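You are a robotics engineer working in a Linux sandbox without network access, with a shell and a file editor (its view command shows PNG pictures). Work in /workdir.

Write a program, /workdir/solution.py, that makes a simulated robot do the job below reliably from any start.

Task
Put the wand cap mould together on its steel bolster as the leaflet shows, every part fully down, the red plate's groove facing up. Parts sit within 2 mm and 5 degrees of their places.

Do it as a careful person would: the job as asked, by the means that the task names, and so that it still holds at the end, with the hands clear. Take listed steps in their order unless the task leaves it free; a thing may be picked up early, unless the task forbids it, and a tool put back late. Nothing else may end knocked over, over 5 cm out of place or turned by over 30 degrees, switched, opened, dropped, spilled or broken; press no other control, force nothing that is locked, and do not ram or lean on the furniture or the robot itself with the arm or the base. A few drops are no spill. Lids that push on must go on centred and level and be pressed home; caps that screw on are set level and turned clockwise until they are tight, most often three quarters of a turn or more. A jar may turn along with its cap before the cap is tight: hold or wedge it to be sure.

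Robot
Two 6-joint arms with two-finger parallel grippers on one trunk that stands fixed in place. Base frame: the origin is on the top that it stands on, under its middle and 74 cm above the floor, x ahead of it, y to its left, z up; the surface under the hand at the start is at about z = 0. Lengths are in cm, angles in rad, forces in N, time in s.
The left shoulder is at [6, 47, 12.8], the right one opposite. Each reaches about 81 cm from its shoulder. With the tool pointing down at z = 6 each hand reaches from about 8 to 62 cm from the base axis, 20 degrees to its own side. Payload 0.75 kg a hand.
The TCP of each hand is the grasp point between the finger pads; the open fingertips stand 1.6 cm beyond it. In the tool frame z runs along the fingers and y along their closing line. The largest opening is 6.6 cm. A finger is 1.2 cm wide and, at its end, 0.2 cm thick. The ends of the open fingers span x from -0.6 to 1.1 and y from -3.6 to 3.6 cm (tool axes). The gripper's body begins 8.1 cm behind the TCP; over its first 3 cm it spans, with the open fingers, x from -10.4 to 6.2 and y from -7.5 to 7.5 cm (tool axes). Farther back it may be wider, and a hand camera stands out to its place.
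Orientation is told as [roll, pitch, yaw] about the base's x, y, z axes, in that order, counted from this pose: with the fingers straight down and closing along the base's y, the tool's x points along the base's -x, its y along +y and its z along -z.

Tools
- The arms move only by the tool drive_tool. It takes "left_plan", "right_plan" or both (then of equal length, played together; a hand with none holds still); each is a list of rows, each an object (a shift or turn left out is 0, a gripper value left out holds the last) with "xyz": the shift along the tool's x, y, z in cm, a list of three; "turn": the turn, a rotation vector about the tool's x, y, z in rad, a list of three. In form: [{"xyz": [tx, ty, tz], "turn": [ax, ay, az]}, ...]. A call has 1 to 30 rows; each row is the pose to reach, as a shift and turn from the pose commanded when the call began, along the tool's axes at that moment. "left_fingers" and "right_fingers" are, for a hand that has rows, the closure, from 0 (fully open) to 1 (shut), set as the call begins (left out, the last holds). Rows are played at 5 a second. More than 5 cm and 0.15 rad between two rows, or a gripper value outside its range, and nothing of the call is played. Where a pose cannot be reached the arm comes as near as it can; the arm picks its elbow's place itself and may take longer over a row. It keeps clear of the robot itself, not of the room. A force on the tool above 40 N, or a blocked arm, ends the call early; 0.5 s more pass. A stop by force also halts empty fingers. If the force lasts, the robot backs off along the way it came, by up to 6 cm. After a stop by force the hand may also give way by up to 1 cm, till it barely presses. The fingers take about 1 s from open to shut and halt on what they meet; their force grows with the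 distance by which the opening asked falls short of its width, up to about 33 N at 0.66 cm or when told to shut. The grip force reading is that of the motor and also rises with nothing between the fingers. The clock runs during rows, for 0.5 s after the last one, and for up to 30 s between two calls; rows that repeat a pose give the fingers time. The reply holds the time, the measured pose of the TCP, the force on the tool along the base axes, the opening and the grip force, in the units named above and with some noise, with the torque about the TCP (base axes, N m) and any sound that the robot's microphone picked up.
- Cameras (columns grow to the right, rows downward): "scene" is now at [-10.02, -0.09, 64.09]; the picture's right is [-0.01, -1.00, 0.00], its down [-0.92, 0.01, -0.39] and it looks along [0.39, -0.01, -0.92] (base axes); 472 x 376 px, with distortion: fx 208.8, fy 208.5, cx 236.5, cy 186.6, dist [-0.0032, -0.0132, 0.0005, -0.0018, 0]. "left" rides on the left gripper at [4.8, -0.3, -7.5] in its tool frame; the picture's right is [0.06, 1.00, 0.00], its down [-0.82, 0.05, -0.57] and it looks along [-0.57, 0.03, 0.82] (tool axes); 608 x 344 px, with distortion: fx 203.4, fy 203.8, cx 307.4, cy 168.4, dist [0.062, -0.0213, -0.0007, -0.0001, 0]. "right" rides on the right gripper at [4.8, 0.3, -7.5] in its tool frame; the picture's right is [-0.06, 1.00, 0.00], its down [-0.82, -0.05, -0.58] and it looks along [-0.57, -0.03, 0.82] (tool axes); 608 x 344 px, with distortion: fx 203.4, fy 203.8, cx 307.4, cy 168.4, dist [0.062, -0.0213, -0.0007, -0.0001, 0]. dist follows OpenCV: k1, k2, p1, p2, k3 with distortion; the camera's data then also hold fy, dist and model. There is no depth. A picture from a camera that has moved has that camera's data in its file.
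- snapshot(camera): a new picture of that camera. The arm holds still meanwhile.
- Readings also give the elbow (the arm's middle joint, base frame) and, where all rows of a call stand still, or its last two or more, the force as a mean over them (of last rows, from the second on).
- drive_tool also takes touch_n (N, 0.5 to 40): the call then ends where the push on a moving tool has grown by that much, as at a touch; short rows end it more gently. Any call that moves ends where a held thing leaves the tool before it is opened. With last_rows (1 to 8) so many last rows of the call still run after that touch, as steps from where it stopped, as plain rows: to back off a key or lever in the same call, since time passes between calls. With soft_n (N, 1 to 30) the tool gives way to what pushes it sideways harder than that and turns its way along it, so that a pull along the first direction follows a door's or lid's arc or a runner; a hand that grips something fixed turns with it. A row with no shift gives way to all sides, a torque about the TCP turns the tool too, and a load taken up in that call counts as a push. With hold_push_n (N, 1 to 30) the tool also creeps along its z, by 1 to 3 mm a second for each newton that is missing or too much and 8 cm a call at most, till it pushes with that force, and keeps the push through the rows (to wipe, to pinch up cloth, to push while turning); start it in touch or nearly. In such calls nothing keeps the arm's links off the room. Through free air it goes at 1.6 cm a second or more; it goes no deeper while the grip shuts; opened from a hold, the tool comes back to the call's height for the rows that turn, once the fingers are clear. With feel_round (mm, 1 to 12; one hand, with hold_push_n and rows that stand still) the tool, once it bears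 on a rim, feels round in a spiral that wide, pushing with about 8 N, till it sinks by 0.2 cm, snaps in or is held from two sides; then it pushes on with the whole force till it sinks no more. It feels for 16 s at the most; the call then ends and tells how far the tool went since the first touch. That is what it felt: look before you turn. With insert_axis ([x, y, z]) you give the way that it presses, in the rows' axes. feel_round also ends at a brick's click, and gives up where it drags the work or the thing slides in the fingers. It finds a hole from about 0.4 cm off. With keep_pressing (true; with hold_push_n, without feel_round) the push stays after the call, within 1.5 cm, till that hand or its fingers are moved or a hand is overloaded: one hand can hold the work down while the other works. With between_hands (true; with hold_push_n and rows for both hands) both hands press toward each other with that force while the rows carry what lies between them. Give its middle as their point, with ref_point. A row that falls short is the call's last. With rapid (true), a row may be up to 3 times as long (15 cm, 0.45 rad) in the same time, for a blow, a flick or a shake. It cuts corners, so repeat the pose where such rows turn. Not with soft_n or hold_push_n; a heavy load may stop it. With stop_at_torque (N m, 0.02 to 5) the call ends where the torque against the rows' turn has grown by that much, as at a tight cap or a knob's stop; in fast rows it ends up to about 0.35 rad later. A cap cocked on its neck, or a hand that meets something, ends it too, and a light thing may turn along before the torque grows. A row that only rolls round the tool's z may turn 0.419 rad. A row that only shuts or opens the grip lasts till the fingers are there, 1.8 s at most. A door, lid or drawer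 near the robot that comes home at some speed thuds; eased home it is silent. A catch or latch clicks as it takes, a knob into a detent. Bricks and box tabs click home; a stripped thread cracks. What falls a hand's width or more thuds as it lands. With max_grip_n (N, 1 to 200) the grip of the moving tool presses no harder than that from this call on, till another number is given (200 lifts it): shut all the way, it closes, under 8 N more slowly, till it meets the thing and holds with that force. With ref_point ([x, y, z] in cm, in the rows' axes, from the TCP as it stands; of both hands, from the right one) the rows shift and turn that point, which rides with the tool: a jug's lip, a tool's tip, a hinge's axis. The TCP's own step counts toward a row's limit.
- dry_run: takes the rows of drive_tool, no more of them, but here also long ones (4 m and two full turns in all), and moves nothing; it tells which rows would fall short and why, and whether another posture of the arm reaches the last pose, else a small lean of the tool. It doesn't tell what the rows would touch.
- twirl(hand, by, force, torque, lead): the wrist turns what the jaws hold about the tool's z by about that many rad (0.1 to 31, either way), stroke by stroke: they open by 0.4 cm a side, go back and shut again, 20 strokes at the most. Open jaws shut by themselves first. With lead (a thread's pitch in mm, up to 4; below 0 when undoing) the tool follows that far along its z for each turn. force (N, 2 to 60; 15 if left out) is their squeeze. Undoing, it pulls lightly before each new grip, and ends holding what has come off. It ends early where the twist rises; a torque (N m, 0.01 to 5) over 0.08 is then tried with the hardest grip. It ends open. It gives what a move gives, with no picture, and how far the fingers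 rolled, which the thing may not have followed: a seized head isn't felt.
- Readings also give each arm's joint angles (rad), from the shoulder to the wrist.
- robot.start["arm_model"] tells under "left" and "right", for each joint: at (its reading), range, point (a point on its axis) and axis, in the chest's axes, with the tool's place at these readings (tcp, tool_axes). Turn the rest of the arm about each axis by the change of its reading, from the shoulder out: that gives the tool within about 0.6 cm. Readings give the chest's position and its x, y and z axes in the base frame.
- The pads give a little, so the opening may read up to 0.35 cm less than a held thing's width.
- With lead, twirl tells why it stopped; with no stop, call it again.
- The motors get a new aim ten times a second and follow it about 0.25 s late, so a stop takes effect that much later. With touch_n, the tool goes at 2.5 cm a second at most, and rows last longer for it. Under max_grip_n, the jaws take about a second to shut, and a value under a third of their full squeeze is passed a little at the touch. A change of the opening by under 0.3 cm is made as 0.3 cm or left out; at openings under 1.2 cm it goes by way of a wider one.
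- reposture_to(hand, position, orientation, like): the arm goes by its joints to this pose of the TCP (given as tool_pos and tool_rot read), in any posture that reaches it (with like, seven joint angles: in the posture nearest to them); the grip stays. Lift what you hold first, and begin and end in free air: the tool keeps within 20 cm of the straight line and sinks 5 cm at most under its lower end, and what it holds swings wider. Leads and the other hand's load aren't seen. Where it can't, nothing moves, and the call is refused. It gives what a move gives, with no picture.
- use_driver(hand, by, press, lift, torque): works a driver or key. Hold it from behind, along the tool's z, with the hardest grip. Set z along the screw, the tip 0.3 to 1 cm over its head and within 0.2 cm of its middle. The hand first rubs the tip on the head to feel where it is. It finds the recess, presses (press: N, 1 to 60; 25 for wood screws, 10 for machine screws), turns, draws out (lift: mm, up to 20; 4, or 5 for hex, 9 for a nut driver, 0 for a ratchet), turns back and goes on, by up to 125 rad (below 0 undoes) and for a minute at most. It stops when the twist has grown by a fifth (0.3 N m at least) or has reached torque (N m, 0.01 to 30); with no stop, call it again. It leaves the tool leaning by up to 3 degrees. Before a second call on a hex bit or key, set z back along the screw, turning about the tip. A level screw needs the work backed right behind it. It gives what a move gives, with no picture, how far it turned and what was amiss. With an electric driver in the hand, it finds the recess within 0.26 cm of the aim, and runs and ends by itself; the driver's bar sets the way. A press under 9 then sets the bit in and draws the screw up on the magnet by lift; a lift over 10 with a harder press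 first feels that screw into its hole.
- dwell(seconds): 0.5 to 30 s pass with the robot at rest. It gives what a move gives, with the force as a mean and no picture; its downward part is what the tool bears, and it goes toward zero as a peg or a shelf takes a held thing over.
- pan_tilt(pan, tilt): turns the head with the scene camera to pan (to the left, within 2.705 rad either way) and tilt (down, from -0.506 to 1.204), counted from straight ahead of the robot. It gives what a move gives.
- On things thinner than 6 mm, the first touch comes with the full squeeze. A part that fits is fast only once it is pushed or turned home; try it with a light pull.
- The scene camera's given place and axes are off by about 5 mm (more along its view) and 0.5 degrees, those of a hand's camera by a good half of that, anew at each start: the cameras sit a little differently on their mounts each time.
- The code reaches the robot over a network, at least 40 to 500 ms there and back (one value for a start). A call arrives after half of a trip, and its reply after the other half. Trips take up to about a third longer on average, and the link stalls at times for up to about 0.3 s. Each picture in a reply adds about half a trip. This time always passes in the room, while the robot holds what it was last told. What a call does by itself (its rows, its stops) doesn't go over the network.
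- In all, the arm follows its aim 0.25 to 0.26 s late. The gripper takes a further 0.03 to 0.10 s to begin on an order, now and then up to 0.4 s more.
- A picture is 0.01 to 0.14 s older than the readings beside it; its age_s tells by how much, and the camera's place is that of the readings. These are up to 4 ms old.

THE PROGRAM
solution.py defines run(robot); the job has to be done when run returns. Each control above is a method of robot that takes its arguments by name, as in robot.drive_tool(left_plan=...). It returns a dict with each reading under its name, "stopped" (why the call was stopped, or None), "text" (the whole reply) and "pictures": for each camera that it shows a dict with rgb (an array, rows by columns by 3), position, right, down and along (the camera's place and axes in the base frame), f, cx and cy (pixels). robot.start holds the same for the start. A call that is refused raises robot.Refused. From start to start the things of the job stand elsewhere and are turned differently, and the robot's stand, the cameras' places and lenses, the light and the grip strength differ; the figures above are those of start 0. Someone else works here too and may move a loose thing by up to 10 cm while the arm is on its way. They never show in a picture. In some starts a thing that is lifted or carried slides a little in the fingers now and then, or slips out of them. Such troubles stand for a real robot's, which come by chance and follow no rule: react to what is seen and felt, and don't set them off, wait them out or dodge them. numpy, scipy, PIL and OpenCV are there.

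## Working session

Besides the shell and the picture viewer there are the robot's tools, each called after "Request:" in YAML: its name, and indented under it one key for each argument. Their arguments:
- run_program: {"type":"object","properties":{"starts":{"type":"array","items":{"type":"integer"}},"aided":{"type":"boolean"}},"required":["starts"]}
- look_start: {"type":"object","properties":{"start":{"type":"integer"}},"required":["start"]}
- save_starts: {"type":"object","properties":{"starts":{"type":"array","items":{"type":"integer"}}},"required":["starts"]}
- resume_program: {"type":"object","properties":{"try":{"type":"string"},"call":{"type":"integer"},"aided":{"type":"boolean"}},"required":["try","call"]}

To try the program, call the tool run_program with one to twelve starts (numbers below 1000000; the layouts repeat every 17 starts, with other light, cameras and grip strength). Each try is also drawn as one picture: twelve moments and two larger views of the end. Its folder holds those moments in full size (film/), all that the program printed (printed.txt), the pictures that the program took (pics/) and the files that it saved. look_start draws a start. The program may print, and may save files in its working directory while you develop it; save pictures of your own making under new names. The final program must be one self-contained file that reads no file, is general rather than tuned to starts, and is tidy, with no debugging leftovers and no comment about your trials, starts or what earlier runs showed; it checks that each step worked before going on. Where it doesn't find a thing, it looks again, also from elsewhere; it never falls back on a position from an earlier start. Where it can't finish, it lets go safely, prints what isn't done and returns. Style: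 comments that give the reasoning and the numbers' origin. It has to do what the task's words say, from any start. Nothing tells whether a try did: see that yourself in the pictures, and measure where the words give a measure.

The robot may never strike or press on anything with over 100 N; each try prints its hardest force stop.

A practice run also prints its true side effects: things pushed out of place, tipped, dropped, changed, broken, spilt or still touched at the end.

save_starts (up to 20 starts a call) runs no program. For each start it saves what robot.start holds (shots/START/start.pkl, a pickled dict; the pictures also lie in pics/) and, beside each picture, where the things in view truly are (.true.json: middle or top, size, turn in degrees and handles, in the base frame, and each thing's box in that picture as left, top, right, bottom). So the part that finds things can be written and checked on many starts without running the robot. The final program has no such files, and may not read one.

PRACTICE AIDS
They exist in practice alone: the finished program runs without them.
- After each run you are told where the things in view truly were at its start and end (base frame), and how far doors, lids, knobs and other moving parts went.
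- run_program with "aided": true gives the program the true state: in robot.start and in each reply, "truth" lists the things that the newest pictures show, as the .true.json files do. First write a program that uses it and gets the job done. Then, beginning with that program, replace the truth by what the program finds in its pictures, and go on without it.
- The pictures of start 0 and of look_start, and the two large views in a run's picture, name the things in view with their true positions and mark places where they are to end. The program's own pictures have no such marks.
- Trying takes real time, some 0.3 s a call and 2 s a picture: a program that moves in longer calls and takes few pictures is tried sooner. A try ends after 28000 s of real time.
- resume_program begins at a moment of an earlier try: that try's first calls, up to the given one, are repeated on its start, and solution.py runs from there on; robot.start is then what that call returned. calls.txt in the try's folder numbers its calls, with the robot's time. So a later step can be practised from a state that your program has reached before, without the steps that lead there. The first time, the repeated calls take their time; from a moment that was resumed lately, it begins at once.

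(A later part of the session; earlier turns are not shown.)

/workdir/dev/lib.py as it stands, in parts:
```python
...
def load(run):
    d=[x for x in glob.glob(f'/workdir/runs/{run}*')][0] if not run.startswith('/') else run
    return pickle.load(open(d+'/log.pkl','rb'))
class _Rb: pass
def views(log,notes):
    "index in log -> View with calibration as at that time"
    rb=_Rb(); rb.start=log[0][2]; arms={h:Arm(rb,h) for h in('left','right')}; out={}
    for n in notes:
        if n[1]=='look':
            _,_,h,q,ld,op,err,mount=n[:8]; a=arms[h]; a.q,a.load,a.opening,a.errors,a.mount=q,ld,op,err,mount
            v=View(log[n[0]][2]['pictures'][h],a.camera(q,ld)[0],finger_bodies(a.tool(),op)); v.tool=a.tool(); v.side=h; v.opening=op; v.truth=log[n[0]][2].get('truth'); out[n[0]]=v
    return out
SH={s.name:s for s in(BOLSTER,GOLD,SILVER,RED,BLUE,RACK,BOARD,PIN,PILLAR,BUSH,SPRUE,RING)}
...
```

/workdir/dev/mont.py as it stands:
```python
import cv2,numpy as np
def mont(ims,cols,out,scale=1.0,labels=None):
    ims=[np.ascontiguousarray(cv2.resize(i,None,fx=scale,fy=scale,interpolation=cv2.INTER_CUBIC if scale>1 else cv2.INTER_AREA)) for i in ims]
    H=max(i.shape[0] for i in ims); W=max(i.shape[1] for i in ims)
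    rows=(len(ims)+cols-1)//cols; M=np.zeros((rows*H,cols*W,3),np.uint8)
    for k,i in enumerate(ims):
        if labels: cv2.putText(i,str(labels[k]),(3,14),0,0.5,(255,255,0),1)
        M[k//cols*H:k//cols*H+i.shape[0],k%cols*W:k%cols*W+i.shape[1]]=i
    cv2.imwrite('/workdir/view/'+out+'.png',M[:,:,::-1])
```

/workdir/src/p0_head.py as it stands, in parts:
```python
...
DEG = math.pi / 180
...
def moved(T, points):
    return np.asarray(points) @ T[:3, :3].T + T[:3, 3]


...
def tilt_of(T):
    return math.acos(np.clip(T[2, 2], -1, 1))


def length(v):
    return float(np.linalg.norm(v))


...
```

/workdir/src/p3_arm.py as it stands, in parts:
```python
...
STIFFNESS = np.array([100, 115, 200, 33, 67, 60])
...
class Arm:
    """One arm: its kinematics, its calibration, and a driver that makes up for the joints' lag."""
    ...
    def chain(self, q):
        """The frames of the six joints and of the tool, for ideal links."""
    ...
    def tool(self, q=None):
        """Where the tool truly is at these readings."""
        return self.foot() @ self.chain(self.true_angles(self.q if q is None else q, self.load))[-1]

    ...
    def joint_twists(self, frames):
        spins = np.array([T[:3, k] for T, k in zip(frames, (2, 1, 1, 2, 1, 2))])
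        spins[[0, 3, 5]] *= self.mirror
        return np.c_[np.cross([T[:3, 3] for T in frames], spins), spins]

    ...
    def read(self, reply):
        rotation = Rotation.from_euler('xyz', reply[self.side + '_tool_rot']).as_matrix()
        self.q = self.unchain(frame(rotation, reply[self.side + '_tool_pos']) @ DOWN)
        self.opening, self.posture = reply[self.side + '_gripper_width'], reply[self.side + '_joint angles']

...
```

View /workdir/view/a.png

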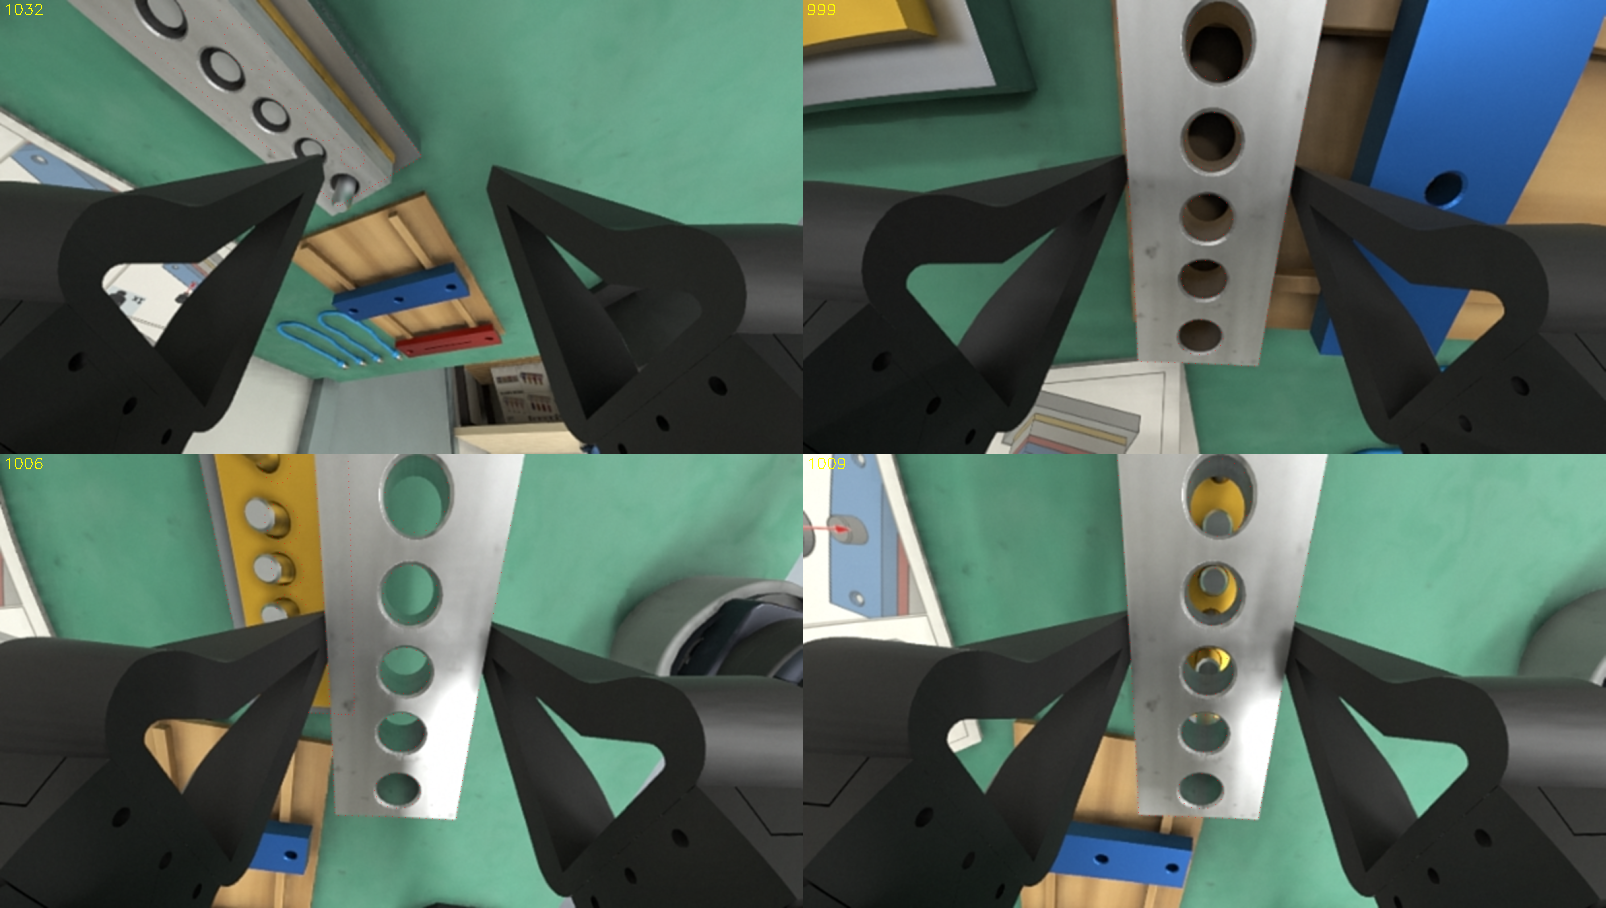

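```bash
cd /workdir && cat > dev/an35.py <<'E'
# true slides: true centre in the tool frame at the last look before the grip and at each later look
exec(open('/workdir/dev/lib.py').read())
N={'guide pillar':'guide pillar','core pin':'core pin','gold plate':'gold','silver plate':'silver','red plate':'red','blue plate':'blue top','guide bush':'guide bush','sprue bush':'sprue','locating ring':'locating'}
for run in sys.argv[1:]:
    log,notes=load(run); V=views(log,notes); out=[]; cur=None
    for n in notes:
        if n[1]=='lowered' or n[1]=='trouble': cur=None
        if n[1]=='fit' and n[2] in('pre','grip'):
            v=V[max(i for i in V if i<=n[0])]; sh=SH[n[3]]; mid=moved(n[4],(0,0,sh.height/2))
            ts=[t for t in v.truth or () if t['name'].startswith(N[n[3]]) and length(np.array(t['centre'])-mid)<2]
            if not ts: continue
            t=min(ts,key=lambda t:length(np.array(t['centre'])-mid)); dz=t['centre'][2]-v.tool[2,3]
            if n[2]=='pre': cur=[n[3][:9],n[0],dz,t['tilt'],[]]; out=[o for o in out if o[4]]+[cur]
            elif cur: cur[4].append('%+.1f t%d/%d(%.2f)'%(dz-cur[2],t['tilt'],round(tilt_of(n[4])/DEG),n[5]))
    print(run); print('\n'.join('  %s %d t%d: %s'%(o[0],o[1],o[3],'  '.join(o[4])) for o in out if o[4]))
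E
OMP_NUM_THREADS=1 python dev/an35.py 017_start34 017_start39 017_start41 017_start44
```

```text
017_start34
  guide pil 129 t0: -0.0 t0/1(0.91)  +0.0 t1/1(0.89)
  guide pil 166 t0: -0.0 t0/0(0.88)  -0.0 t0/0(0.73)
  core pin 199 t0: -0.0 t0/0(0.85)  -0.0 t0/0(0.85)
  core pin 237 t0: -0.0 t0/0(0.76)  -0.0 t1/0(0.80)
  core pin 274 t0: -0.0 t0/0(0.78)  -0.0 t0/1(0.76)
  core pin 308 t0: -0.0 t1/1(0.73)  -0.1 t0/1(0.78)
  gold plat 345 t0: +0.0 t0/0(0.87)  -0.1 t0/0(0.92)  -0.1 t1/0(0.88)
  silver pl 395 t0: -0.1 t1/0(0.67)  -0.2 t1/0(0.67)  -0.2 t1/1(0.69)
  guide bus 446 t0: +0.0 t0/1(0.86)  +0.0 t1/1(0.84)
  guide bus 488 t0: +0.1 t0/1(0.83)  -0.0 t0/0(0.80)
  red plate 529 t0: -0.0 t0/1(0.94)  -0.2 t0/1(0.95)  -0.1 t0/0(0.98)
  blue plat 569 t0: +0.0 t0/0(0.88)  -0.1 t0/0(0.88)  -0.1 t0/0(0.88)
  sprue bus 616 t0: -0.0 t1/1(0.80)
017_start39
  guide pil 115 t0: -0.1 t0/1(0.90)  -0.3 t0/0(0.84)
  guide pil 157 t0: -0.1 t1/0(0.88)  -0.1 t1/5(0.59)  -0.1 t4/1(0.65)
  guide pil 457 t92: -0.0 t92/92(0.78)  -1.2 t2/1(0.63)
  guide pil 495 t0: -0.1 t0/0(0.85)  +0.0 t1/1(0.54)
  guide pil 636 t92: +0.0 t92/94(0.75)  -0.0 t90/90(0.77)
  guide pil 673 t92: -0.1 t92/91(0.80)  -1.4 t1/0(0.85)
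  guide pil 717 t0: +0.0 t1/1(0.89)  -0.1 t0/0(0.77)
  core pin 753 t0: +0.0 t0/0(0.82)  +0.0 t1/3(0.70)
  core pin 839 t0: +0.0 t0/1(0.78)  -0.1 t1/0(0.72)
  core pin 877 t0: -0.1 t0/1(0.78)  +0.0 t1/0(0.72)
  core pin 913 t0: -0.0 t0/1(0.78)  -0.0 t0/0(0.73)
  gold plat 951 t0: +0.0 t0/0(0.91)  -0.0 t0/0(0.90)  +0.0 t1/1(0.92)
  silver pl 999 t0: -0.0 t1/1(0.71)  -0.1 t1/0(0.73)  +0.0 t1/1(0.77)
017_start41
  guide pil 128 t0: +0.2 t0/0(0.85)  +0.2 t1/1(0.93)
  guide pil 167 t0: -0.1 t1/0(0.90)  -0.2 t1/0(0.83)
  core pin 202 t0: +0.1 t0/1(0.81)  +0.2 t1/0(0.81)
  core pin 248 t0: -0.1 t0/0(0.70)  -0.1 t0/0(0.75)
  core pin 286 t0: +0.1 t0/1(0.81)  +0.0 t1/0(0.74)
  core pin 328 t0: -0.0 t0/0(0.83)  -0.2 t0/0(0.69)
  gold plat 368 t0: +0.1 t0/0(0.83)  -0.1 t0/1(0.85)  -0.0 t1/1(0.83)
  silver pl 417 t0: -0.0 t0/1(0.61)  -0.1 t1/1(0.69)  -0.0 t0/1(0.68)
  guide bus 464 t0: +0.1 t0/0(0.85)  +0.0 t1/0(0.71)
  guide bus 502 t0: +0.0 t0/0(0.83)  +0.0 t1/1(0.83)
  red plate 541 t0: +0.1 t0/1(0.93)  -0.0 t0/0(0.87)  +0.0 t0/1(0.91)
  blue plat 579 t0: +0.0 t1/1(0.87)  +0.0 t1/0(0.80)  +0.0 t1/1(0.89)
  sprue bus 622 t0: +0.0 t0/1(0.83)  +0.1 t1/0(0.93)
  sprue bus 656 t0: +0.1 t1/6(0.92)  -0.0 t6/0(0.88)
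  locating  694 t10: +0.2 t10/12(0.70)  +0.1 t2/8(0.80)  +0.2 t10/1(0.81)
017_start44
  guide pil 104 t0: -0.1 t1/1(0.93)  -0.2 t1/1(0.95)
  guide pil 144 t0: -0.0 t0/0(0.92)  -0.1 t0/0(0.85)
  core pin 182 t0: +0.1 t0/0(0.86)  +0.1 t0/0(0.75)
  core pin 218 t0: +0.0 t0/1(0.71)  -0.1 t0/0(0.81)
  core pin 253 t0: -0.0 t0/1(0.85)  -0.0 t0/0(0.82)
  core pin 289 t0: -0.1 t0/0(0.77)  -0.1 t1/0(0.84)
  gold plat 330 t0: +0.1 t0/1(0.93)  -0.0 t0/1(0.95)  -0.1 t0/0(0.95)
  silver pl 376 t0: +0.1 t1/1(0.67)  -0.0 t1/0(0.72)  +0.0 t0/0(0.73)
  guide bus 428 t0: +0.0 t0/0(0.84)  +0.0 t0/1(0.76)
  guide bus 470 t0: +0.0 t0/0(0.89)  -0.0 t0/0(0.79)
  red plate 511 t0: +0.0 t0/1(0.94)  -0.1 t1/1(0.96)  -0.1 t0/0(0.96)
  blue plat 549 t0: -0.0 t0/0(0.90)  -0.1 t0/0(0.84)  -0.1 t0/1(0.89)
```

```bash
cd /workdir && cat > dev/an36.py <<'E'
exec(open('/workdir/dev/lib.py').read())
for run,a,b in (('017_start46',340,346),('017_start44',565,571),('017_start41',709,715),('017_start39',175,179),('017_start39',652,656),('017_start34',636,641)):
    log,notes=load(run); rb=_Rb(); rb.start=log[0][2]; arms={h:Arm(rb,h) for h in('left','right')}
    for n in notes:
        if n[1]=='lower' and a<=n[0]<=b:
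            k,ar,r=log[n[0]]; h='left' if 'left_plan' in ar else 'right'; A=arms[h]; A.read(r); fr=A.chain(A.q); tw=A.joint_twists(fr); J=(tw[:,:3]+np.cross(tw[:,3:],fr[-1][:3,3]))/100
            C=J.T@(J/STIFFNESS[:,None])*100
            print(run[-2:],n[0],'behind %.2f'%n[3],'F',r[h+'_ft_force'],'1/Czz %.1f Kzz %.1f'%(1/C[2,2],np.linalg.inv(C)[2,2]),np.linalg.inv(C)[2].round(1))
E
OMP_NUM_THREADS=1 python dev/an36.py; python dev/show.py 017_start41 612 660 -cal -guess -lower | cut -c1-150 | grep -v reached
```

```text
46 340 behind -0.04 F [-8.3, 0.7, 1.6] 1/Czz 22.6 Kzz 23.7 [-2.8 -0.2 23.7]
46 341 behind 0.00 F [2.4, 0.0, 4.8] 1/Czz 22.9 Kzz 23.9 [-2.8 -0.1 23.9]
46 342 behind -0.01 F [-0.3, 1.0, 3.2] 1/Czz 22.9 Kzz 23.9 [-2.8 -0.2 23.9]
46 343 behind 0.09 F [2.6, -0.6, 7.2] 1/Czz 23.0 Kzz 24.0 [-2.8 -0.2 24. ]
46 344 behind 0.38 F [0.6, 1.3, 22.6] 1/Czz 23.0 Kzz 24.1 [-2.8 -0.2 24.1]
46 345 behind 0.68 F [-3.7, 2.9, 36.6] 1/Czz 23.0 Kzz 24.1 [-2.9 -0.3 24.1]
44 565 behind 0.12 F [-0.3, -1.1, 2.1] 1/Czz 3.7 Kzz 4.4 [-1.5  2.7  4.4]
44 566 behind 0.15 F [0.9, -1.1, 4.2] 1/Czz 3.7 Kzz 4.5 [-1.6  2.7  4.5]
44 567 behind 0.46 F [0.3, -1.5, 9.0] 1/Czz 3.7 Kzz 4.5 [-1.6  2.8  4.5]
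44 568 behind 0.77 F [4.3, -6.1, 13.5] 1/Czz 3.6 Kzz 4.5 [-1.6  2.8  4.5]
44 569 behind 1.08 F [4.5, -6.9, 16.7] 1/Czz 3.6 Kzz 4.5 [-1.6  2.8  4.5]
44 570 behind 1.38 F [1.9, -1.8, 14.7] 1/Czz 3.6 Kzz 4.5 [-1.7  2.9  4.5]
44 571 behind 1.68 F [6.3, -6.2, 20.2] 1/Czz 3.6 Kzz 4.5 [-1.7  2.9  4.5]
41 709 behind 0.07 F [2.2, 0.8, 3.9] 1/Czz 3.5 Kzz 4.4 [-1.6 -3.   4.4]
41 710 behind 0.30 F [3.3, 1.2, 8.8] 1/Czz 3.5 Kzz 4.4 [-1.6 -3.   4.4]
41 711 behind 0.46 F [3.9, 5.5, 10.7] 1/Czz 3.5 Kzz 4.5 [-1.7 -3.1  4.5]
41 712 behind 0.70 F [-1.0, 1.1, 7.8] 1/Czz 3.5 Kzz 4.5 [-1.7 -3.1  4.5]
41 713 behind 0.97 F [4.4, 7.0, 11.5] 1/Czz 3.5 Kzz 4.5 [-1.7 -3.2  4.5]
41 714 behind 1.15 F [3.7, 5.1, 12.7] 1/Czz 3.5 Kzz 4.5 [-1.7 -3.2  4.5]
41 715 behind 1.23 F [4.9, 8.0, 15.3] 1/Czz 3.5 Kzz 4.5 [-1.8 -3.3  4.5]
39 175 behind 0.65 F [5.7, 3.8, 16.4] 1/Czz 4.0 Kzz 4.4 [-1.1 -2.1  4.4]
39 176 behind 0.68 F [8.7, 9.2, 17.9] 1/Czz 4.0 Kzz 4.4 [-1.1 -2.1  4.4]
39 177 behind 0.73 F [8.1, 11.4, 18.7] 1/Czz 4.0 Kzz 4.5 [-1.1 -2.1  4.5]
39 178 behind 1.01 F [8.8, 10.4, 19.4] 1/Czz 4.0 Kzz 4.5 [-1.1 -2.1  4.5]
39 179 behind 1.31 F [7.2, 8.4, 21.7] 1/Czz 4.0 Kzz 4.5 [-1.1 -2.1  4.5]
39 652 behind 0.06 F [10.2, 9.0, 10.0] 1/Czz 2.7 Kzz 4.6 [-3.1 -4.3  4.6]
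39 653 behind 0.34 F [6.9, 8.1, 11.3] 1/Czz 2.7 Kzz 4.6 [-3.1 -4.3  4.6]
39 654 behind 0.62 F [5.9, 8.4, 14.1] 1/Czz 2.7 Kzz 4.6 [-3.1 -4.3  4.6]
34 636 behind -0.09 F [4.3, 0.7, 2.5] 1/Czz 21.4 Kzz 27.3 [-3.9 -6.2 27.3]
34 637 behind 0.07 F [1.4, 0.4, 5.4] 1/Czz 21.5 Kzz 27.7 [-4.1 -6.4 27.7]
34 638 behind 0.15 F [2.3, 0.2, 15.8] 1/Czz 21.7 Kzz 27.9 [-4.1 -6.4 27.9]
34 639 behind 0.40 F [0.5, -3.4, 27.4] 1/Czz 21.7 Kzz 28.0 [-4.1 -6.4 28. ]
614 fit pre sprue bush @[ 14.33 -33.54   0.01]t0 0.87 [-0.06  0.07  0.01  0.07 -0.04  0.01] 0.93
622 fit pre sprue bush @[ 14.3  -33.55  -0.01]t0 0.87 [-0.03 -0.01 -0.03  0.04 -0.02  0.02] 0.91
623 shut sprue bush 2.27
625 fit grip sprue bush @[ 14.38 -33.38   3.35]t1 0.83 [-0.1  -0.02  0.02 -0.   -0.84  0.  ]
628 fit grip sprue bush @[ 19.   -33.91   4.45]t0 0.93 [-0.01  0.    0.03  0.03 -0.18  0.01]
642 plan sprue bush right @[ 19. -34.   0.]t0 @[0.24 0.42 3.12]t176
645 fit pre sprue bush @[ 19.   -34.08  -0.04]t0 0.93 [ 0.02 -0.08 -0.04  0.07 -0.05  0.03] 0.91
656 fit pre sprue bush @[ 19.   -34.05  -0.06]t0 0.92 [-0.01  0.04 -0.02  0.12 -0.08 -0.  ] 0.90
657 shut sprue bush 2.27
659 fit grip sprue bush @[ 18.99 -34.22   3.24]t6 0.92 [-0.26 -0.09  0.19 -0.1   6.33 -0.  ]
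```

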